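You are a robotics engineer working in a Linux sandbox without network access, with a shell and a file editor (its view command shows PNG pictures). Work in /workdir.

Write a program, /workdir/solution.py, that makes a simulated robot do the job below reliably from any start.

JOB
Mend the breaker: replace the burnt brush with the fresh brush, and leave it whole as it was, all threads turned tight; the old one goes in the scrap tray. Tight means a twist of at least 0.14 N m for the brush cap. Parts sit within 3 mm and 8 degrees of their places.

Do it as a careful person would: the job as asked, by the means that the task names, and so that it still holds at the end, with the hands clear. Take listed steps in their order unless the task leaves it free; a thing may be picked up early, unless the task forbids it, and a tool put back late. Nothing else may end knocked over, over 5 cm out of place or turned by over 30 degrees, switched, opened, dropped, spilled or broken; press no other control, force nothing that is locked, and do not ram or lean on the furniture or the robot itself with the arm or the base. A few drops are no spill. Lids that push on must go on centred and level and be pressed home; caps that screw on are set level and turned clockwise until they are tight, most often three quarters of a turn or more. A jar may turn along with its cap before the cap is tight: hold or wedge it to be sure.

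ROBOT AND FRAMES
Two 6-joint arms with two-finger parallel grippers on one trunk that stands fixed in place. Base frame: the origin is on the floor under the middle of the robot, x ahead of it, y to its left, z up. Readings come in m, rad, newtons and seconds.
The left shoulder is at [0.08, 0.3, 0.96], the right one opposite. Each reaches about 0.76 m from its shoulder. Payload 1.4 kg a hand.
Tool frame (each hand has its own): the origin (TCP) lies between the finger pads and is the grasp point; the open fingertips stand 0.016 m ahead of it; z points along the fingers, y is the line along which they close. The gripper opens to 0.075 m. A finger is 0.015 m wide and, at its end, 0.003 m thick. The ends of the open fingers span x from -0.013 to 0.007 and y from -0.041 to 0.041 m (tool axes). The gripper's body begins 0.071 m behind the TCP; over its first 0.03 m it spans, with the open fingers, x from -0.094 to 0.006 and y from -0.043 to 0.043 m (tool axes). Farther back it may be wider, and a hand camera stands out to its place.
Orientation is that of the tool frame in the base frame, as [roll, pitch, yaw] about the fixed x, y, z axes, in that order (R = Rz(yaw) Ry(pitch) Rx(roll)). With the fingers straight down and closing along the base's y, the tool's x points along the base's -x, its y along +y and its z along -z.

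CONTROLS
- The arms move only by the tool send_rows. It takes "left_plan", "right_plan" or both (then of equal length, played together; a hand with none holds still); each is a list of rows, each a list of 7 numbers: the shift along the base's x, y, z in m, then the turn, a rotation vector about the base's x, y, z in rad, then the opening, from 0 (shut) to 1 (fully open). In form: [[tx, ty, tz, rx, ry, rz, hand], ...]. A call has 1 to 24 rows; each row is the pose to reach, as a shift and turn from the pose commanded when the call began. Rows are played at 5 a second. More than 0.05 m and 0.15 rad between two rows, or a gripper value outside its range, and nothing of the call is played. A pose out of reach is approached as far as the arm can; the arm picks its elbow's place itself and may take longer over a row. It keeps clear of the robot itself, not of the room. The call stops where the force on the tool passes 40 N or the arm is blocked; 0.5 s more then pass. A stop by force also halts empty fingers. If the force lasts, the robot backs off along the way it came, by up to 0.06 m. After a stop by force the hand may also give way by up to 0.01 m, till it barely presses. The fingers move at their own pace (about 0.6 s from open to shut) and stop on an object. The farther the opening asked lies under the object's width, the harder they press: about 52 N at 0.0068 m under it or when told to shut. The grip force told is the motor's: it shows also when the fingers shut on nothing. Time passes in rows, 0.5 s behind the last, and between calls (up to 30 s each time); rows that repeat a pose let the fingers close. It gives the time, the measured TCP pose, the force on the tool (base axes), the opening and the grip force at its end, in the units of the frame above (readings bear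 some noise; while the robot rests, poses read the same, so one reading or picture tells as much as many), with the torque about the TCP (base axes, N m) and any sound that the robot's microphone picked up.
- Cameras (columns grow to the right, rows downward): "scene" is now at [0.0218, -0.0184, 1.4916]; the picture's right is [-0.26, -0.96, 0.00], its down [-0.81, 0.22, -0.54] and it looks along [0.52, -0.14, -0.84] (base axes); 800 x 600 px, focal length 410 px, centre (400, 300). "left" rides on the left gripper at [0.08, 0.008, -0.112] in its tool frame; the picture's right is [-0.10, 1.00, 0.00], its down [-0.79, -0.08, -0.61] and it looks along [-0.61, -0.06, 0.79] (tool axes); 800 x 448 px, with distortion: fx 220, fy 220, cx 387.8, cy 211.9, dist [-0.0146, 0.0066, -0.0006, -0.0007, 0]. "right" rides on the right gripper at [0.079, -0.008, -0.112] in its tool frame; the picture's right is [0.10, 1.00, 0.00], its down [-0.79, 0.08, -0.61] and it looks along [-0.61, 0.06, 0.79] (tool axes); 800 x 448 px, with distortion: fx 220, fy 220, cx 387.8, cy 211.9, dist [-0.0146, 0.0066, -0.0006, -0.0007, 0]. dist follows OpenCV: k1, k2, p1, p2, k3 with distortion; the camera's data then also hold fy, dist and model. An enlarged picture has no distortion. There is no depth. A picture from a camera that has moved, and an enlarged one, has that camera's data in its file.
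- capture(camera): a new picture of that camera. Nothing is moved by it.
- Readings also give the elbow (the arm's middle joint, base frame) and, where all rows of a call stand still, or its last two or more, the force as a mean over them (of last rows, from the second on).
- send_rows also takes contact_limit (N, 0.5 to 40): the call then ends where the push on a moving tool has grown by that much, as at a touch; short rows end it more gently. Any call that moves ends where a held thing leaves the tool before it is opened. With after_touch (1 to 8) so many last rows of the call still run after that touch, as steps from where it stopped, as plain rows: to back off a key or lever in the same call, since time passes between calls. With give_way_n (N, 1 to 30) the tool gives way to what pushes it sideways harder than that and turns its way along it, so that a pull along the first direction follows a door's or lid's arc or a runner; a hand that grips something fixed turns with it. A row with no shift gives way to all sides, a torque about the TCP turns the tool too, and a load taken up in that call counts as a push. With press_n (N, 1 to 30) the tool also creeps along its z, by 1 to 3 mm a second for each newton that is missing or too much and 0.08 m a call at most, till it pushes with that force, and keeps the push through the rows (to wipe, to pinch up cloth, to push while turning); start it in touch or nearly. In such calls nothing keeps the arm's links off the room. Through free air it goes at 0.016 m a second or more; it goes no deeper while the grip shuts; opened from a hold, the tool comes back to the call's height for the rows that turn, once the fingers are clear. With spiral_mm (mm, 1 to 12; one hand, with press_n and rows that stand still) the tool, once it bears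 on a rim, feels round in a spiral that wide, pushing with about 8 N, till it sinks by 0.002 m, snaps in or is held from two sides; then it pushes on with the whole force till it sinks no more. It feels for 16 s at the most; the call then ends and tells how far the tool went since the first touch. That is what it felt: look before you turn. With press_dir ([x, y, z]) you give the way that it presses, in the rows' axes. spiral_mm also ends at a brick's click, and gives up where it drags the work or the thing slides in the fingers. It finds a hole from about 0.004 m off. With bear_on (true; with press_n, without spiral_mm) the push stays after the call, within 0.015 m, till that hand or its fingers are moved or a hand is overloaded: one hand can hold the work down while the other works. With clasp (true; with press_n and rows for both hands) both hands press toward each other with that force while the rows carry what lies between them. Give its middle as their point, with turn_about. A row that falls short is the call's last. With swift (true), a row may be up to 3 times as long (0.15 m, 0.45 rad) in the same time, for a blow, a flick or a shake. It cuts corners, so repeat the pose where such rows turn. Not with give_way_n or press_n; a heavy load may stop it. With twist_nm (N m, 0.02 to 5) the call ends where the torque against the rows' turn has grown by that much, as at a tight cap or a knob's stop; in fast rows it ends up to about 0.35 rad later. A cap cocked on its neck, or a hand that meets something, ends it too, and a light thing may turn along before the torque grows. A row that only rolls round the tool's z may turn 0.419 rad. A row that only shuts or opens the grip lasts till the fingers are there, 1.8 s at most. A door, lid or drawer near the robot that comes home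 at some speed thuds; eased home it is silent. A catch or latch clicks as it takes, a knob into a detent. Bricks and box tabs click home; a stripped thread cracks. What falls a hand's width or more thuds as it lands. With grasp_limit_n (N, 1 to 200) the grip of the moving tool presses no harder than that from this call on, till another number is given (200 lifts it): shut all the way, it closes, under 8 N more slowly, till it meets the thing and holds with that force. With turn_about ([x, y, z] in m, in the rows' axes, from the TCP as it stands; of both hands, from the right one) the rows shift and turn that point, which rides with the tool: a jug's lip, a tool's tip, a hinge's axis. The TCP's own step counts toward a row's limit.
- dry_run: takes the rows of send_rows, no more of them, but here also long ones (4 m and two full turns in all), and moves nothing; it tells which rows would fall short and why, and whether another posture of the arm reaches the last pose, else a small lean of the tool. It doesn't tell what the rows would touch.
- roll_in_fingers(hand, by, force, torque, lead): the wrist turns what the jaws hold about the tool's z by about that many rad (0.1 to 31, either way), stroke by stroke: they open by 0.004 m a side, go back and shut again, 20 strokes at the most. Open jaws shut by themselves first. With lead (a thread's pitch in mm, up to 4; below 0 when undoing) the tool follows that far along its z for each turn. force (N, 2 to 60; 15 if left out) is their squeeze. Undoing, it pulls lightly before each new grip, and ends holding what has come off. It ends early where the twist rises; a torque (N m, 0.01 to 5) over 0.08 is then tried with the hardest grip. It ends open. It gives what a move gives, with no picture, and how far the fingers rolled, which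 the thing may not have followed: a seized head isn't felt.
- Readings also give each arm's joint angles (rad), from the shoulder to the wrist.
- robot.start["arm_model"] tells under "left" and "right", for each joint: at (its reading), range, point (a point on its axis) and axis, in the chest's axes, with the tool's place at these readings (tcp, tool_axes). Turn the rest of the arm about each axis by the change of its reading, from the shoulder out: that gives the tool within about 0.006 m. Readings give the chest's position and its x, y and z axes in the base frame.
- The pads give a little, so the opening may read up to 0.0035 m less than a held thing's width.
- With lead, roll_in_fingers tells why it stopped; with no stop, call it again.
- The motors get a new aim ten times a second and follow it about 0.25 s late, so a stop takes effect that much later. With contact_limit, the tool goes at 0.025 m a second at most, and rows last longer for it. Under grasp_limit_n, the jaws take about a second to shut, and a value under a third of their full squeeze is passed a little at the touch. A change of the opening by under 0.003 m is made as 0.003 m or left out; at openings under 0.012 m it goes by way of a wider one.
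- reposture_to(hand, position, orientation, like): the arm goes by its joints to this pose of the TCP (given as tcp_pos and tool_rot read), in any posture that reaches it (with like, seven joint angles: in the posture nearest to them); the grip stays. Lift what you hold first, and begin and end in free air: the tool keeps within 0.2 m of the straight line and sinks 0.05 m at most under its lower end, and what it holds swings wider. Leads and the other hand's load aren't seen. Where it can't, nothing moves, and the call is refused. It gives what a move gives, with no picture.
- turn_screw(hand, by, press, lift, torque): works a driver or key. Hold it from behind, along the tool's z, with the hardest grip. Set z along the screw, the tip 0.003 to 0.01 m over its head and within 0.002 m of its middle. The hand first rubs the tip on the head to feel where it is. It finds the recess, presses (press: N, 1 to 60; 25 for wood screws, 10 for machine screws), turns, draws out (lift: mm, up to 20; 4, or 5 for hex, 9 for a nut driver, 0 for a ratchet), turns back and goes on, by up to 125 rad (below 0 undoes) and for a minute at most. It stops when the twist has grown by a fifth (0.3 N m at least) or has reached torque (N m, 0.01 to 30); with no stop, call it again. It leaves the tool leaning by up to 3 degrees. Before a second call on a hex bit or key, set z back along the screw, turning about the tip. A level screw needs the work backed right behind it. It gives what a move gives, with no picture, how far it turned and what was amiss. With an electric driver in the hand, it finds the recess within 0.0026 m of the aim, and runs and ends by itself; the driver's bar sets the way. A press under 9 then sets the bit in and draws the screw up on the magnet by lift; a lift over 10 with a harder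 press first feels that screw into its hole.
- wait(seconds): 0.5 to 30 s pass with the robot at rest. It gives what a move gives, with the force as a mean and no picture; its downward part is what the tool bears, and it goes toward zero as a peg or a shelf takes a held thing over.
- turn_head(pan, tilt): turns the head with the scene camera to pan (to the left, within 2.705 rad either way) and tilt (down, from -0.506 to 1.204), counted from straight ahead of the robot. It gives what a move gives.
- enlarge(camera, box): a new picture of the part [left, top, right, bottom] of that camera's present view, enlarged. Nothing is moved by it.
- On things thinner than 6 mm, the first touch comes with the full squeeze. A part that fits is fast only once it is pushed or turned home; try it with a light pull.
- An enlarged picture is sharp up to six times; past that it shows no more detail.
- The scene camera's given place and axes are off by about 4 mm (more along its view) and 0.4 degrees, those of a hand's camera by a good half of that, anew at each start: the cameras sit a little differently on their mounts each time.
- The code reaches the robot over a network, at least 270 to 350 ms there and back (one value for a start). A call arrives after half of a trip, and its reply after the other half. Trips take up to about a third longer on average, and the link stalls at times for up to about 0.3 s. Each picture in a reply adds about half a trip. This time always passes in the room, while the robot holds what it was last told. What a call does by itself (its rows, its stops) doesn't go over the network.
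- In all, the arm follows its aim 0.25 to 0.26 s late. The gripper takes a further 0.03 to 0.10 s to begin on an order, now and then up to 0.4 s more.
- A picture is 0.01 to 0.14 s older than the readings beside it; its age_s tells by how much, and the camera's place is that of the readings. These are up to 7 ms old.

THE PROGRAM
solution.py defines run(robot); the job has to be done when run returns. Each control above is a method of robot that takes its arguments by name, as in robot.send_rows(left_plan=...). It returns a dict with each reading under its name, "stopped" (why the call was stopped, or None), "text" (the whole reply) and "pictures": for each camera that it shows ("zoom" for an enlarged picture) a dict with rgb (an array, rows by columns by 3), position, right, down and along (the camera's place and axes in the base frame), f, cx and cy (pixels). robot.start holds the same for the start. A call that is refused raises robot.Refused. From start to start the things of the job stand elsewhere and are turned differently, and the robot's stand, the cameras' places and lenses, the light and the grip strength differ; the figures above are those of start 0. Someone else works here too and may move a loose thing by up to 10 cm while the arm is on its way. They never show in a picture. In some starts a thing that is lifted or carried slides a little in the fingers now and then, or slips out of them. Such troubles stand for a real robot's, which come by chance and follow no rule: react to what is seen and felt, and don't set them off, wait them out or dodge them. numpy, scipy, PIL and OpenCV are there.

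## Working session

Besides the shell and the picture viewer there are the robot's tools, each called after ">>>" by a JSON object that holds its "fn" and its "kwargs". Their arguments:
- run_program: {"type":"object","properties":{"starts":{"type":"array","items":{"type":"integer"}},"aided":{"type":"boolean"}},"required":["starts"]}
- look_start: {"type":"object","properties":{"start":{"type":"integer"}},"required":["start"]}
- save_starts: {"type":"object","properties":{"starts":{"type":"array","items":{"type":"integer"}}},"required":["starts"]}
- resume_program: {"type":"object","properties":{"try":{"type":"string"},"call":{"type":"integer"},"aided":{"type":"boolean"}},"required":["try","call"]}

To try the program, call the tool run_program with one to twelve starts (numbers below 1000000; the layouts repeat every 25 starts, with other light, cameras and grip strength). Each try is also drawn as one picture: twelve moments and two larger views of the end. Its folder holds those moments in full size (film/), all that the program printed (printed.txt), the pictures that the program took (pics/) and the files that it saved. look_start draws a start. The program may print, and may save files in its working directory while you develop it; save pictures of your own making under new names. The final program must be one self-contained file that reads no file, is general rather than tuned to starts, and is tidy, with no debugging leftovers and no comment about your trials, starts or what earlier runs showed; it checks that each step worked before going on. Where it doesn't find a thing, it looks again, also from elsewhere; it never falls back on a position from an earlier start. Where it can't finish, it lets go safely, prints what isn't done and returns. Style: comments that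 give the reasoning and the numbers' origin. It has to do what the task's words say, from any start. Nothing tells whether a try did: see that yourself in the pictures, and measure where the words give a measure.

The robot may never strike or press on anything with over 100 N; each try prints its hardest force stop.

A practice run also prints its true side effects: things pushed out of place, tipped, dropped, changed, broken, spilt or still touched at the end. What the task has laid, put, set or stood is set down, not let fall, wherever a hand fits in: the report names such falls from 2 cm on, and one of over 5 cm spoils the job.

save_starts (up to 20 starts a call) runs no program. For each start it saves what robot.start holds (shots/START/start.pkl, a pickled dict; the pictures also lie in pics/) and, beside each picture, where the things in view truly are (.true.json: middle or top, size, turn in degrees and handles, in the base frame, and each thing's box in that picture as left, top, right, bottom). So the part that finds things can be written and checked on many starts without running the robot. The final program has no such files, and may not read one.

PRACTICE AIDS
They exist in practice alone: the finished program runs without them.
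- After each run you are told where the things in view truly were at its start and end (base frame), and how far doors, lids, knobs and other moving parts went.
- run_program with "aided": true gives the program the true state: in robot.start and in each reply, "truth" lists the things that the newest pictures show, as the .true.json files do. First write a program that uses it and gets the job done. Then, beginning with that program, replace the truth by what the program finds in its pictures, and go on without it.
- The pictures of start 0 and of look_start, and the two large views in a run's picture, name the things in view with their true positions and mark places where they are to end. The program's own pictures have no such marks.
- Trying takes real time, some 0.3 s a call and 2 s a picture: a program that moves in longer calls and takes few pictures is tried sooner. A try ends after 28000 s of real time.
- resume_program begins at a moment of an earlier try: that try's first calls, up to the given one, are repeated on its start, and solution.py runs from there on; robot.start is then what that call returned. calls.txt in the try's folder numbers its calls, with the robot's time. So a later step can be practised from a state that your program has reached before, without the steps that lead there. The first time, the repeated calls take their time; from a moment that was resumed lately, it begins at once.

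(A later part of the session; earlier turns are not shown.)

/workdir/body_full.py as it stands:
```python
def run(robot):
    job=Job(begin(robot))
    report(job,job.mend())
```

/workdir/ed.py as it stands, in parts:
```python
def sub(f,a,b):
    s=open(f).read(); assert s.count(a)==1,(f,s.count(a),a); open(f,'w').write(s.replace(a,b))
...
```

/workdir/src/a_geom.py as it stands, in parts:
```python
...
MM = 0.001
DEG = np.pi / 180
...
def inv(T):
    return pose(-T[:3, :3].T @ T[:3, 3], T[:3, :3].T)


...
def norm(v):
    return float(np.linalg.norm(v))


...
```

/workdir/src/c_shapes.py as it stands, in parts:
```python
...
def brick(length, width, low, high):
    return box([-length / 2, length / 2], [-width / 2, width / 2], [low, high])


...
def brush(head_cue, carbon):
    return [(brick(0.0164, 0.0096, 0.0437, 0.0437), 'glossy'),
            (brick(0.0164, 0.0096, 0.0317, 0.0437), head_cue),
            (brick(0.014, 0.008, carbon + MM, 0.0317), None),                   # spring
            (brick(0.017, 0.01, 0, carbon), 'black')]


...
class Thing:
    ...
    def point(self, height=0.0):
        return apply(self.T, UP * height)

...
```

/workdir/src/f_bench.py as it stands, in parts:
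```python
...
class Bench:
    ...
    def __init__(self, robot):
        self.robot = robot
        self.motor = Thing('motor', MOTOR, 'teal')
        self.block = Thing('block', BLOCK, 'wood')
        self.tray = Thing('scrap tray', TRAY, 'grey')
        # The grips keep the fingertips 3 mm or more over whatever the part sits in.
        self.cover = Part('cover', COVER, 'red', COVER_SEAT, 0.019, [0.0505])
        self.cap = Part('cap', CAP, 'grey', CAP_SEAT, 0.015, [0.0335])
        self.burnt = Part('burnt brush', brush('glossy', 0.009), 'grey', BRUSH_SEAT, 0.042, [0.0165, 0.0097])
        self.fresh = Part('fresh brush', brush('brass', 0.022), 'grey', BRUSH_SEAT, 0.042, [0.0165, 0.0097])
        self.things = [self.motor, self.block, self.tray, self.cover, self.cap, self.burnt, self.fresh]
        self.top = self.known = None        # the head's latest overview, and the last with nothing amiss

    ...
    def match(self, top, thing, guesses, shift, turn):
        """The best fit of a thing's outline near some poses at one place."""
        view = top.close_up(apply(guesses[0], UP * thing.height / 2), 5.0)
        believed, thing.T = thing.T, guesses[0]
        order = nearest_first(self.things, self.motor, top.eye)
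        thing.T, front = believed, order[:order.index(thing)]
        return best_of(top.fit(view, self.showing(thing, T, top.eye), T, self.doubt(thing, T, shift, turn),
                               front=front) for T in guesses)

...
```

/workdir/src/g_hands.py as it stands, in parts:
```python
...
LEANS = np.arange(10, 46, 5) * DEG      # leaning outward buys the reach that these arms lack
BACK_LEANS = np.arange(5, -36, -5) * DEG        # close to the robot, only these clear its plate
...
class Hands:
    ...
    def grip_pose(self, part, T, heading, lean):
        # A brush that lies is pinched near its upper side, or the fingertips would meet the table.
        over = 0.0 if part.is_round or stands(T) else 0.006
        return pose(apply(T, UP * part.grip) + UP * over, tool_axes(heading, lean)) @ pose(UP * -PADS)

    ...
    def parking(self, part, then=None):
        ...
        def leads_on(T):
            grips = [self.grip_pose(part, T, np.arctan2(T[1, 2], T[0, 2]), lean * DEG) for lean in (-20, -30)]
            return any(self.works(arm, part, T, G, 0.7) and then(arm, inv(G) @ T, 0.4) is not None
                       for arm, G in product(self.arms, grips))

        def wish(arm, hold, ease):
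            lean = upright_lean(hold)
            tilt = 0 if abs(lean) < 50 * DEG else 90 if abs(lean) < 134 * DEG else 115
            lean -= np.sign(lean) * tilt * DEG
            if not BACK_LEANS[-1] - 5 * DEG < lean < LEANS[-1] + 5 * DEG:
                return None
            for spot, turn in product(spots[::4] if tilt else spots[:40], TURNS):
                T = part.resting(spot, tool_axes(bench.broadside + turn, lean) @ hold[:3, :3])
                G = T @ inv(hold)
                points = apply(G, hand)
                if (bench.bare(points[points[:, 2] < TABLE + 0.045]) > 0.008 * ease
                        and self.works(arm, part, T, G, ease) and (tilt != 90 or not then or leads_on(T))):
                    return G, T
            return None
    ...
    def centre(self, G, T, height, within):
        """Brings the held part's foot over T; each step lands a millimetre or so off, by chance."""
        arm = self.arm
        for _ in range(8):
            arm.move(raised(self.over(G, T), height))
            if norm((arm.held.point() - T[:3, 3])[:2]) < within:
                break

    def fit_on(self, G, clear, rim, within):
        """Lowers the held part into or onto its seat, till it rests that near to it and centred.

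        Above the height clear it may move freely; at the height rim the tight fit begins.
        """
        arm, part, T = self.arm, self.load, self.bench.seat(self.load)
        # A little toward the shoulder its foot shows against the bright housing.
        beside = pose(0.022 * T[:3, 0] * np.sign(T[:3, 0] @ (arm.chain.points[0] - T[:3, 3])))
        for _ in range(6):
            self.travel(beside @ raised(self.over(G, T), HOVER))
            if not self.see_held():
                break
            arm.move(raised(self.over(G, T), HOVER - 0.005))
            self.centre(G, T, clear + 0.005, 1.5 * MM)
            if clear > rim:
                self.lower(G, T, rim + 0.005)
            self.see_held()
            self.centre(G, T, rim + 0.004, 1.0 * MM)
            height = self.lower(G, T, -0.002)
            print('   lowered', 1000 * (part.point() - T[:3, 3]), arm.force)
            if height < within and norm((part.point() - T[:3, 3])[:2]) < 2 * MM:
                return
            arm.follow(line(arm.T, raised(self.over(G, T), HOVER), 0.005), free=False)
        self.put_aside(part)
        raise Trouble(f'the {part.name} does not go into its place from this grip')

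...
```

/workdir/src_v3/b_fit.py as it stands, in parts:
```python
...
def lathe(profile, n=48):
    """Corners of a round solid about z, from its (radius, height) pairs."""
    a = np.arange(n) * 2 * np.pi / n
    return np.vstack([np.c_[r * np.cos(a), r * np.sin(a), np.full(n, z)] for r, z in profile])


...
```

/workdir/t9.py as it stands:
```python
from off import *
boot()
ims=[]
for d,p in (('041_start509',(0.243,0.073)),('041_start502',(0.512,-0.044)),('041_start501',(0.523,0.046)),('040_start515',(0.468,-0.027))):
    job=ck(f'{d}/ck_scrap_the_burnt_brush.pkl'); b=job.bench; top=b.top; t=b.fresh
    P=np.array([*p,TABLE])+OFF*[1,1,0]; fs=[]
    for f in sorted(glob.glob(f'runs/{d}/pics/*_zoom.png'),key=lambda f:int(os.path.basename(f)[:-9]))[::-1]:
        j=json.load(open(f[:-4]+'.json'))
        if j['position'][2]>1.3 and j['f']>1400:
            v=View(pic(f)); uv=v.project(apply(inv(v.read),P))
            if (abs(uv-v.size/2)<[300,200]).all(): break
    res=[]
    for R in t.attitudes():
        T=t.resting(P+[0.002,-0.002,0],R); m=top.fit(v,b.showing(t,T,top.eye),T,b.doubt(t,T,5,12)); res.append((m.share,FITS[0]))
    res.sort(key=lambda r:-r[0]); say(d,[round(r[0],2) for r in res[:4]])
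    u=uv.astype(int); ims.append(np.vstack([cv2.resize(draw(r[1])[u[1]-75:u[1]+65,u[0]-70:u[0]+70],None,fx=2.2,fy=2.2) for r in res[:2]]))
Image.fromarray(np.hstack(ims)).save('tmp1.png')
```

View /workdir/tmp1.png

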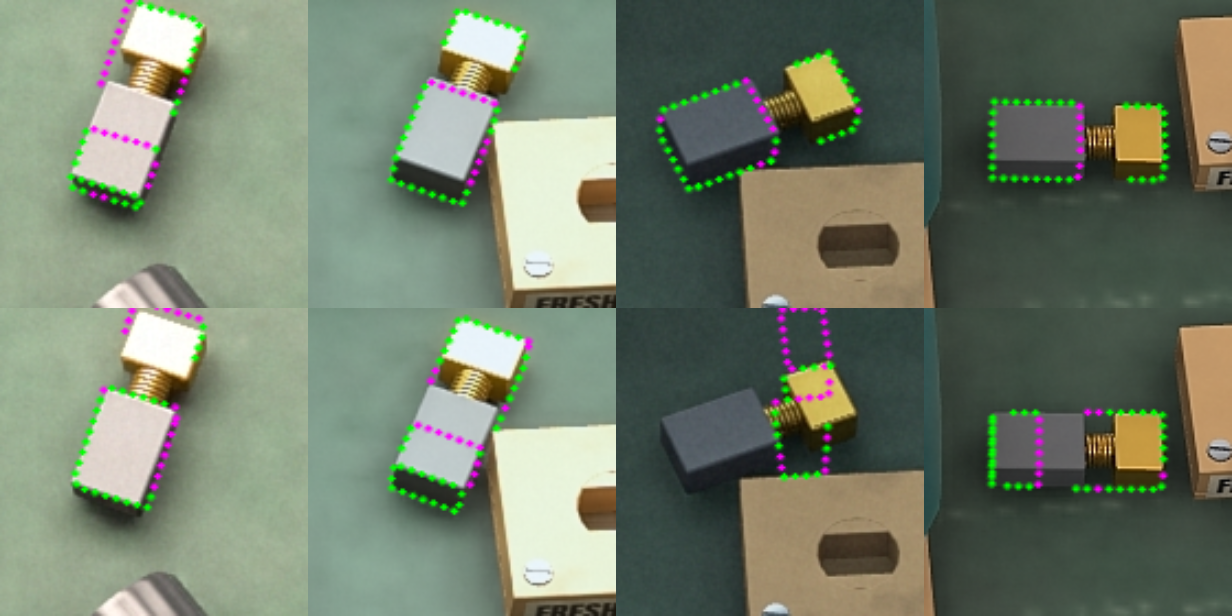

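```bash
cd /workdir && python - <<'E'
from ed import *
sub('src/f_bench.py',"brush('brass', 0.022)","brush('brass', 0.024)")
sub('src/c_shapes.py',"(brick(0.014, 0.008, carbon + MM, 0.0317), None),                   # spring","(lathe([(0.0035, carbon), (0.0035, 0.0317)], 8), None),             # spring")
sub('src/f_bench.py',"thing.height / 2), 5.0)","thing.height / 2), 6.0)")
f='src/g_hands.py'
sub(f,"""            if height < within and norm((part.point() - T[:3, 3])[:2]) < 2 * MM:
""","""            # A brush gets that low only in its slot; cap and cover may rest off centre.
            if height < within and norm((part.point() - T[:3, 3])[:2]) < (2 * MM if part.is_round else 6 * MM):
""")
sub(f,"""            if not BACK_LEANS[-1]""","""            if tilt == 90 and ease < 0.5:       # at a pinch one end may sink the last centimetre
                lean += np.clip(LEANS[0] - lean, -15 * DEG, 15 * DEG)
            if not BACK_LEANS[-1]""")
sub(f,"then(arm, inv(G) @ T, 0.4)","then(arm, inv(G) @ T, 0.4)")
sub(f,"""            grips = [self.grip_pose(part, T, np.arctan2(T[1, 2], T[0, 2]), lean * DEG) for lean in (-20, -30)]
""","""            grips = [self.grip_pose(part, T, np.arctan2(T[1, 2], T[0, 2]), lean * DEG) for lean in (-20, -30)]
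""")
E
python t9.py; sed -n '/def parking/,/return wish/p' src/g_hands.py
```

```text
041_start509 [0.93, 0.76, 0.59, 0.0]
041_start502 [0.85, 0.85, 0.74, 0.74]
041_start501 [0.91, 0.0, 0.0, 0.0]
040_start515 [1.0, 0.76, 0.75, 0.64]
    def parking(self, part, then=None):
        """A wish for plan: the tool's pose and the part's at a free place.

        The hand has no room to stand a fallen part up on the table, but it has over the motor.
        So one that lies is laid where a hand that leans back can take it and then meet the next
        wish; one that stands on its head is tipped past its balance, which is at about 55 degrees.
        """
        bench, hand, spots = self.bench, hand_points(part.gape), self.bench.free_spots(part)

        def leads_on(T):
            grips = [self.grip_pose(part, T, np.arctan2(T[1, 2], T[0, 2]), lean * DEG) for lean in (-20, -30)]
            return any(self.works(arm, part, T, G, 0.7) and then(arm, inv(G) @ T, 0.4) is not None
                       for arm, G in product(self.arms, grips))

        def wish(arm, hold, ease):
            lean = upright_lean(hold)
            tilt = 0 if abs(lean) < 50 * DEG else 90 if abs(lean) < 134 * DEG else 115
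            lean -= np.sign(lean) * tilt * DEG
            if tilt == 90 and ease < 0.5:       # at a pinch one end may sink the last centimetre
                lean += np.clip(LEANS[0] - lean, -15 * DEG, 15 * DEG)
            if not BACK_LEANS[-1] - 5 * DEG < lean < LEANS[-1] + 5 * DEG:
                return None
            for spot, turn in product(spots[::4] if tilt else spots[:40], TURNS):
                T = part.resting(spot, tool_axes(bench.broadside + turn, lean) @ hold[:3, :3])
                G = T @ inv(hold)
                points = apply(G, hand)
                if (bench.bare(points[points[:, 2] < TABLE + 0.045]) > 0.008 * ease
                        and self.works(arm, part, T, G, ease) and (tilt != 90 or not then or leads_on(T))):
                    return G, T
            return None
        return wish
```

```bash
cd /workdir && python - <<'E'
from ed import *
f='src/g_hands.py'
sub(f,"tilt = 0 if abs(lean) < 50 * DEG else","tilt = 0 if abs(lean) < 54 * DEG else")
sub(f,"            if not BACK_LEANS[-1] - 5 * DEG < lean < LEANS[-1] + 5 * DEG:\n","            if not -40 * DEG < lean < 54 * DEG:     # the hand itself would lie on the table\n")
E
cp body_full.py body.py; sh mk.sh; rm -rf runs/00[0-9]_* runs/01[0-9]_*; du -sh runs
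```

```text
24G	runs
```

>>> {"fn": "run_program", "kwargs": {"starts": [413,414,415,416,417,418,419,425,426,427,428,429], "aided": true}}

```text
start 413: the program ran to its end; ended at 733 s after 405 calls; force stops 0; side effects: none; picture: runs/042_start413/film.png
truly, at the start (base frame, m): fresh brush middle [0.485, -0.08, 0.765], turned -81.0 degrees; brush cover middle [0.443, 0.055, 0.866], turned -81.0 degrees; scrap top [0.344, -0.073, 0.744], turned 111.0 degrees; red tray middle [0.326, 0.376, 0.758], turned -81.0 degrees; scrap tray middle [0.344, -0.073, 0.754], turned 111.0 degrees; brush leaflet middle [0.678, 0.173, 0.873], turned -77.0 degrees
truly, at the end (base frame, m): fresh brush middle [0.443, 0.055, 0.854], turned -80.0 degrees; brush cover middle [0.443, 0.055, 0.866], turned -82.0 degrees; burnt brush middle [0.345, -0.074, 0.766], turned -80.0 degrees; scrap top [0.344, -0.073, 0.744], turned 111.0 degrees; red tray middle [0.326, 0.376, 0.758], turned -81.0 degrees; scrap tray middle [0.344, -0.073, 0.754], turned 111.0 degrees
ALL DONE [] 405 731.1

start 414: the program ran to its end; ended at 648 s after 355 calls; force stops 0; side effects: none; picture: runs/042_start414/film.png
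truly, at the start (base frame, m): fresh brush middle [0.485, -0.03, 0.765], turned -81.0 degrees; brush cover middle [0.443, 0.105, 0.866], turned -81.0 degrees; scrap top [0.323, -0.037, 0.744], turned -58.0 degrees; red tray middle [0.326, 0.426, 0.758], turned -81.0 degrees; brush leaflet middle [0.654, 0.149, 0.873], turned -80.0 degrees; scrap tray middle [0.323, -0.037, 0.754], turned -58.0 degrees
truly, at the end (base frame, m): fresh brush middle [0.444, 0.105, 0.854], turned -82.0 degrees; brush cover middle [0.443, 0.105, 0.866], turned -85.0 degrees; burnt brush middle [0.323, -0.038, 0.766], turned -80.0 degrees; scrap top [0.323, -0.037, 0.744], turned -58.0 degrees; red tray middle [0.326, 0.426, 0.758], turned -81.0 degrees
ALL DONE [] 355 646.0

start 415: the program ran to its end; ended at 698 s after 382 calls; force stops 0; side effects: none; picture: runs/042_start415/film.png
truly, at the start (base frame, m): fresh brush middle [0.485, -0.08, 0.765], turned -81.0 degrees; brush cover middle [0.443, 0.055, 0.866], turned -81.0 degrees; scrap top [0.333, -0.008, 0.744], turned -92.0 degrees; red tray middle [0.326, 0.376, 0.758], turned -81.0 degrees; scrap tray middle [0.333, -0.008, 0.754], turned -92.0 degrees; brush leaflet middle [0.701, 0.125, 0.873], turned -77.0 degrees
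truly, at the end (base frame, m): fresh brush middle [0.444, 0.055, 0.854], turned -81.0 degrees; brush cover middle [0.443, 0.055, 0.866], turned -152.0 degrees; burnt brush middle [0.332, -0.009, 0.766], turned -80.0 degrees; scrap top [0.333, -0.008, 0.744], turned -92.0 degrees; red tray middle [0.326, 0.376, 0.758], turned -81.0 degrees
ALL DONE [] 382 696.6
TROUBLE press the cover on: the cover is not seen where it should be

start 416: the program ran to its end; ended at 687 s after 361 calls; force stops 0; side effects: none; picture: runs/042_start416/film.png
truly, at the start (base frame, m): fresh brush middle [0.485, -0.03, 0.765], turned -81.0 degrees; brush cover middle [0.443, 0.105, 0.866], turned -81.0 degrees; scrap top [0.377, -0.019, 0.744], turned 14.0 degrees; red tray middle [0.326, 0.426, 0.758], turned -81.0 degrees; brush leaflet middle [0.676, 0.173, 0.873], turned -83.0 degrees; scrap tray middle [0.377, -0.019, 0.754], turned 14.0 degrees
truly, at the end (base frame, m): fresh brush middle [0.444, 0.105, 0.854], turned -81.0 degrees; brush cover middle [0.443, 0.105, 0.866], turned -81.0 degrees; burnt brush middle [0.376, -0.02, 0.766], turned -80.0 degrees; scrap top [0.377, -0.019, 0.744], turned 14.0 degrees; red tray middle [0.326, 0.426, 0.758], turned -81.0 degrees
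ALL DONE [] 361 684.9

start 417: the program ran to its end; ended at 686 s after 363 calls; force stops 0; side effects: none; picture: runs/042_start417/film.png
truly, at the start (base frame, m): fresh brush middle [0.485, 0.02, 0.765], turned -81.0 degrees; brush cover middle [0.443, 0.155, 0.866], turned -81.0 degrees; scrap top [0.351, 0.055, 0.744], turned -153.0 degrees; red tray middle [0.326, 0.476, 0.758], turned -81.0 degrees; brush leaflet middle [0.668, 0.237, 0.873], turned -83.0 degrees; scrap tray middle [0.351, 0.055, 0.754], turned -153.0 degrees
truly, at the end (base frame, m): fresh brush middle [0.443, 0.155, 0.854], turned -81.0 degrees; brush cover middle [0.443, 0.155, 0.866], turned -82.0 degrees; burnt brush middle [0.35, 0.053, 0.766], turned -80.0 degrees; scrap top [0.351, 0.055, 0.744], turned -153.0 degrees; red tray middle [0.326, 0.476, 0.758], turned -81.0 degrees; brush leaflet middle [0.668, 0.237, 0.873], turned -83.0 degrees; scrap tray middle [0.351, 0.055, 0.754], turned -153.0 degrees
ALL DONE [] 363 683.7

start 418: the program ran to its end; ended at 741 s after 409 calls; force stops 0; side effects: none; picture: runs/042_start418/film.png
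truly, at the start (base frame, m): fresh brush middle [0.485, -0.08, 0.765], turned -81.0 degrees; brush cover middle [0.443, 0.055, 0.866], turned -81.0 degrees; scrap top [0.34, -0.038, 0.744], turned -89.0 degrees; red tray middle [0.326, 0.376, 0.758], turned -81.0 degrees; scrap tray middle [0.34, -0.038, 0.754], turned -89.0 degrees; brush leaflet middle [0.671, 0.091, 0.873], turned -81.0 degrees
truly, at the end (base frame, m): fresh brush middle [0.443, 0.055, 0.854], turned -81.0 degrees; brush cover middle [0.443, 0.055, 0.866], turned -81.0 degrees; burnt brush middle [0.339, -0.038, 0.766], turned -81.0 degrees; scrap top [0.34, -0.038, 0.744], turned -89.0 degrees; red tray middle [0.326, 0.376, 0.758], turned -81.0 degrees
ALL DONE [] 409 739.1
NOT FOUND scrap tray scene
 NOT FOUND scrap tray scene

start 419: the program ran to its end; ended at 675 s after 367 calls; force stops 0; side effects: none; picture: runs/042_start419/film.png
truly, at the start (base frame, m): fresh brush middle [0.485, -0.18, 0.765], turned -81.0 degrees; brush cover middle [0.443, -0.045, 0.866], turned -81.0 degrees; scrap top [0.337, -0.216, 0.744], turned -48.0 degrees; red tray middle [0.326, 0.276, 0.758], turned -81.0 degrees; scrap tray middle [0.337, -0.216, 0.754], turned -48.0 degrees; brush leaflet middle [0.691, 0.071, 0.873], turned -69.0 degrees
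truly, at the end (base frame, m): brush cover middle [0.443, -0.045, 0.866], turned -80.0 degrees; burnt brush middle [0.338, -0.216, 0.766], turned -80.0 degrees; scrap top [0.337, -0.216, 0.744], turned -48.0 degrees; red tray middle [0.326, 0.276, 0.758], turned -81.0 degrees; scrap tray middle [0.337, -0.216, 0.754], turned -48.0 degrees
ALL DONE [] 367 673.1

start 425: the program ran to its end; ended at 759 s after 402 calls; force stops 0; side effects: none; picture: runs/042_start425/film.png
truly, at the start (base frame, m): fresh brush middle [0.435, -0.08, 0.765], turned -81.0 degrees; brush cover middle [0.393, 0.055, 0.866], turned -81.0 degrees; scrap top [0.288, -0.063, 0.744], turned -75.0 degrees; red tray middle [0.276, 0.376, 0.758], turned -81.0 degrees; scrap tray middle [0.288, -0.063, 0.754], turned -75.0 degrees; brush leaflet middle [0.622, 0.11, 0.873], turned -85.0 degrees
truly, at the end (base frame, m): fresh brush middle [0.393, 0.055, 0.854], turned -81.0 degrees; brush cover middle [0.393, 0.055, 0.866], turned -90.0 degrees; burnt brush middle [0.287, -0.064, 0.766], turned -40.0 degrees; scrap top [0.288, -0.063, 0.744], turned -75.0 degrees; red tray middle [0.276, 0.376, 0.758], turned -81.0 degrees; scrap tray middle [0.288, -0.063, 0.754], turned -75.0 degrees
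ALL DONE [] 402 757.0

start 426: the program ran to its end; ended at 652 s after 356 calls; force stops 0; side effects: none; picture: runs/042_start426/film.png
truly, at the start (base frame, m): fresh brush middle [0.485, 0.02, 0.765], turned -81.0 degrees; brush cover middle [0.443, 0.155, 0.866], turned -81.0 degrees; scrap top [0.322, -0.016, 0.744], turned -81.0 degrees; red tray middle [0.326, 0.476, 0.758], turned -81.0 degrees; brush leaflet middle [0.674, 0.255, 0.873], turned -77.0 degrees; scrap tray middle [0.322, -0.016, 0.754], turned -81.0 degrees
truly, at the end (base frame, m): fresh brush middle [0.443, 0.155, 0.854], turned -82.0 degrees; brush cover middle [0.443, 0.155, 0.866], turned -79.0 degrees; burnt brush middle [0.322, -0.017, 0.766], turned -81.0 degrees; scrap top [0.322, -0.016, 0.744], turned -81.0 degrees; red tray middle [0.326, 0.476, 0.758], turned -81.0 degrees; brush leaflet middle [0.674, 0.255, 0.873], turned -77.0 degrees
ALL DONE [] 356 650.2

start 427: the program ran to its end; ended at 701 s after 390 calls; force stops 0; side effects: none; picture: runs/042_start427/film.png
truly, at the start (base frame, m): fresh brush middle [0.485, -0.08, 0.765], turned -81.0 degrees; brush cover middle [0.443, 0.055, 0.866], turned -81.0 degrees; scrap top [0.351, -0.075, 0.744], turned -84.0 degrees; red tray middle [0.326, 0.376, 0.758], turned -81.0 degrees; scrap tray middle [0.351, -0.075, 0.754], turned -84.0 degrees; brush leaflet middle [0.664, 0.109, 0.873], turned -80.0 degrees
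truly, at the end (base frame, m): fresh brush middle [0.443, 0.055, 0.854], turned -81.0 degrees; brush cover middle [0.443, 0.055, 0.866], turned -82.0 degrees; burnt brush middle [0.348, -0.075, 0.766], turned -81.0 degrees; scrap top [0.351, -0.076, 0.744], turned -84.0 degrees; red tray middle [0.326, 0.376, 0.758], turned -81.0 degrees; scrap tray middle [0.351, -0.076, 0.754], turned -84.0 degrees
ALL DONE [] 390 699.6

start 428: the program ran to its end; ended at 714 s after 379 calls; force stops 0; side effects: none; picture: runs/042_start428/film.png
truly, at the start (base frame, m): fresh brush middle [0.485, 0.02, 0.765], turned -81.0 degrees; brush cover middle [0.443, 0.155, 0.866], turned -81.0 degrees; scrap top [0.307, 0.156, 0.744], turned -46.0 degrees; scrap tray middle [0.307, 0.156, 0.754], turned -46.0 degrees; red tray middle [0.326, 0.476, 0.758], turned -81.0 degrees; brush leaflet middle [0.633, 0.28, 0.873], turned -89.0 degrees
truly, at the end (base frame, m): fresh brush middle [0.444, 0.155, 0.854], turned -81.0 degrees; brush cover middle [0.443, 0.155, 0.866], turned -78.0 degrees; burnt brush middle [0.306, 0.155, 0.766], turned -51.0 degrees; scrap top [0.307, 0.156, 0.744], turned -46.0 degrees; red tray middle [0.326, 0.476, 0.758], turned -81.0 degrees; scrap tray middle [0.307, 0.156, 0.754], turned -46.0 degrees; brush leaflet middle [0.633, 0.28, 0.873], turned -89.0 degrees
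ALL DONE [] 379 712.2
TROUBLE screw the cap on: the cap is not seen where it should be
 NOT FOUND cap scene

start 429: the program ran to its end; ended at 675 s after 371 calls; force stops 0; side effects: none; picture: runs/042_start429/film.png
truly, at the start (base frame, m): fresh brush middle [0.535, -0.03, 0.765], turned -81.0 degrees; brush cover middle [0.493, 0.105, 0.866], turned -81.0 degrees; scrap top [0.405, -0.039, 0.744], turned -52.0 degrees; red tray middle [0.376, 0.426, 0.758], turned -81.0 degrees; scrap tray middle [0.405, -0.039, 0.754], turned -52.0 degrees; brush leaflet middle [0.697, 0.148, 0.873], turned -78.0 degrees
truly, at the end (base frame, m): fresh brush middle [0.493, 0.105, 0.854], turned -81.0 degrees; brush cover middle [0.493, 0.105, 0.866], turned -81.0 degrees; burnt brush middle [0.404, -0.04, 0.766], turned -81.0 degrees; scrap top [0.405, -0.039, 0.744], turned -52.0 degrees; red tray middle [0.376, 0.426, 0.758], turned -81.0 degrees
ALL DONE [] 371 673.2
```

```bash
cd /workdir && echo 415; sed -n '/checkpoint screw_the/,$p' runs/042_start415/log.txt | grep -E "find scene cover|plan|TROUBLE" | cut -c1-130; echo 425; grep -E "cover" runs/042_start425/log.txt | grep -E "yaw|plan" | sed -E 's/look (left|right).*cover moved//' | cut -c1-140; echo 418; grep -A1 "find scene scrap tray" runs/042_start418/log.txt | grep -E "tray|shares" | cut -c1-110; echo 428; sed -n '/checkpoint fit_the/,$p' runs/042_start428/log.txt | grep -E "find scene cap|plan|TROUBLE|shares" | cut -c1-130; ls runs/042_start418/*find.jpg runs/042_start428/*find.jpg
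```

```text
415
   find scene cover False 1.0  vs truth [-0.8 -0.2  0.1] tilt 0.0/0 yaw -149/-161.0
plan put the cover on left h-71/l10 1.0 h-3/l10
TROUBLE press the cover on: the cover is not seen where it should be
   find scene cover True 1.0  vs truth [-0.   0.   0.1] tilt 0.0/0 yaw -151/-163.0
plan put the cover on left h-1/l15 0.3 h9/l15
425
plan set the cover down left h9/l10 1.0 h-71/l10
plan set the cover down left h9/l10 1.0 h-71/l10
   [17]  [-0.1  0.1  0.4][-0.  0.  0.] vs truth [-0.1  0.1  0.4] tilt 0.0/0 yaw -81/-81.0
   [19]  [-0.1  0.   0.2][-0.  0.  0.] vs truth [-0.2  0.2  0.6] tilt 0.1/0 yaw -81/-81.0
   [27]  [-0.3  1.7  1.4][0.8 0.1 0.1] vs truth [-0.3  0.   1.5] tilt 0.9/1 yaw -161/-161.0
   find scene cover False 1.0  vs truth [-0.1 -0.6  0.1] tilt 0.0/0 yaw -158/-161.0
   find scene cover False 1.0  vs truth [-0.1 -0.7  0.1] tilt 0.0/0 yaw -156/-161.0
   find scene cover False 1.0  vs truth [-0.1 -0.7  0.1] tilt 0.0/0 yaw -154/-161.0
   find scene cover False 1.0  vs truth [-0.  -0.8  0.1] tilt 0.0/0 yaw -152/-161.0
   find scene cover False 1.0  vs truth [ 0.  -0.8  0.1] tilt 0.0/0 yaw -152/-161.0
plan put the cover on left h-71/l10 1.0 h0/l10
   [372]  [-0.6 -0.9  0.3][ 0.   0.  -0.6] vs truth [-0.6 -1.7  0.4] tilt 0.0/0 yaw -152/-161.0
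   [374]  [-0.1  0.2  0.3][0. 0. 0.] vs truth [-0.7 -1.5  0.6] tilt 0.1/0 yaw -152/-161.0
   [382]  [ 0.4 -0.5  0.1][-0.1  0.1  0. ] vs truth [ 0.2  0.4 -0.2] tilt 0.1/1 yaw -81/-90.0
   [386]  [0.1 0.4 0.2][-0.1 -0.3  0.1] vs truth [-0.2 -0.   0.4] tilt 0.4/1 yaw -81/-90.0
   [397]  [-0.1  0.1  0.3][-0.   0.   0.1] vs truth [-0.1  0.1  0.3] tilt 0.0/0 yaw -81/-90.0
418
   find scene scrap tray True 0.8 [326.7 -37.3 740. ] tilt 0
      shares [0.8, 0.41, 0.33, 0.32, 0.28] 8 1s
   find scene scrap tray False 0.63 [326.7 -37.1 740. ] tilt 0
      shares [0.63, 0.54, 0.38, 0.34, 0.29] 9 1s
   find scene scrap tray False 0.61 [326.7 -37.1 740. ] tilt 0
      shares [0.61, 0.54, 0.4, 0.33, 0.29] 9 1s
   find scene scrap tray False 0.61 [326.7 -37.1 740. ] tilt 0
      shares [0.61, 0.53, 0.42, 0.35, 0.3] 9 1s
   find scene scrap tray False 0.55 [326.7 -37.6 740. ] tilt 0
      shares [0.55, 0.54, 0.43, 0.33, 0.29] 9 1s
   find scene scrap tray False 0.63 [326.6 -37.  740. ] tilt 0
   find scene scrap tray False 0.61 [326.6 -37.1 740. ] tilt 0
   find scene scrap tray False 0.6 [326.6 -37.1 740. ] tilt 0
      shares [0.6, 0.59, 0.4, 0.33, 0.26] 9 1s
   find scene scrap tray False 0.66 [326.7 -37.1 740. ] tilt 0
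428
   find scene cap False 0.97  vs truth [-0.1  0.   0.1] tilt 0.1/0 yaw 27/-30.0
plan put the cap on left h49/l10 1.0 h11/l10
TROUBLE screw the cap on: the cap is not seen where it should be
   find scene cap True 0.51  vs truth [547.8 253.6   3.3] tilt 88.6/0 yaw -80/-28.0
      shares [0.51, 0.51, 0.48, 0.47, 0.46] 60 5s
   find scene cap True 0.92  vs truth [-0.1 -0.7  0.1] tilt 0.0/0 yaw 28/-28.0
      shares [0.92, 0.49, 0.45, 0.43, 0.38] 20 2s
plan put the cap on left h-21/l-25 1.0 h70/l-25
plan screw the cap on left h9/l10 1.0 10
plan put the cover on left h-21/l10 1.0 h42/l10
runs/042_start418/fit_0010_find.jpg
runs/042_start418/fit_0050_find.jpg
runs/042_start418/fit_0168_find.jpg
runs/042_start418/fit_0200_find.jpg
runs/042_start418/fit_0244_find.jpg
runs/042_start418/fit_0405_find.jpg
runs/042_start428/fit_0010_find.jpg
runs/042_start428/fit_0221_find.jpg
runs/042_start428/fit_0226_find.jpg
```

```bash
cd /workdir && ls && wc -l src/*.py harness.py body*.py && cat mk.sh && df -h . | tail -1
```

```text
__pycache__
ba.py
body.py
body_drop.py
body_full.py
cams.pkl
col.py
conv.py
crop.py
dev.py
ed.py
errm.py
errm2.py
fit3.py
fit4.py
fitdims.py
fitdims2.py
fitfing.py
fitfing2.py
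fitfing3.py
harness.py
harness_v2.py
harness_v3.py
kin.py
lag.py
lag2.py
lib0.py
mk.sh
o1.txt
off.py
pics
rect.py
runs
scan.py
sheet.py
shots
solution.py
src
src_v1
src_v2
src_v3
start0
t1.py
t10.py
t2.py
t3.py
t4.py
t5.py
t6.py
t7.py
t8.py
t9.py
t_blk.py
t_est.py
t_sur.py
t_tray.py
tmp.png
tmp0.png
tmp1.png
tmp2.png
tmp3.png
tmp4.png
tmp5.png
tmp6.png
tri.py
v
x_arm.py
  116 src/a_geom.py
  213 src/b_fit.py
  161 src/c_shapes.py
  268 src/d_arm.py
   79 src/e_look.py
  267 src/f_bench.py
  405 src/g_hands.py
  219 src/h_job.py
    6 src/z_run.py
  132 harness.py
    3 body.py
   29 body_drop.py
    3 body_full.py
 1901 total
cat src/*.py harness.py body.py > solution.py
/dev/vda        252G   29G   53G  36% /
```

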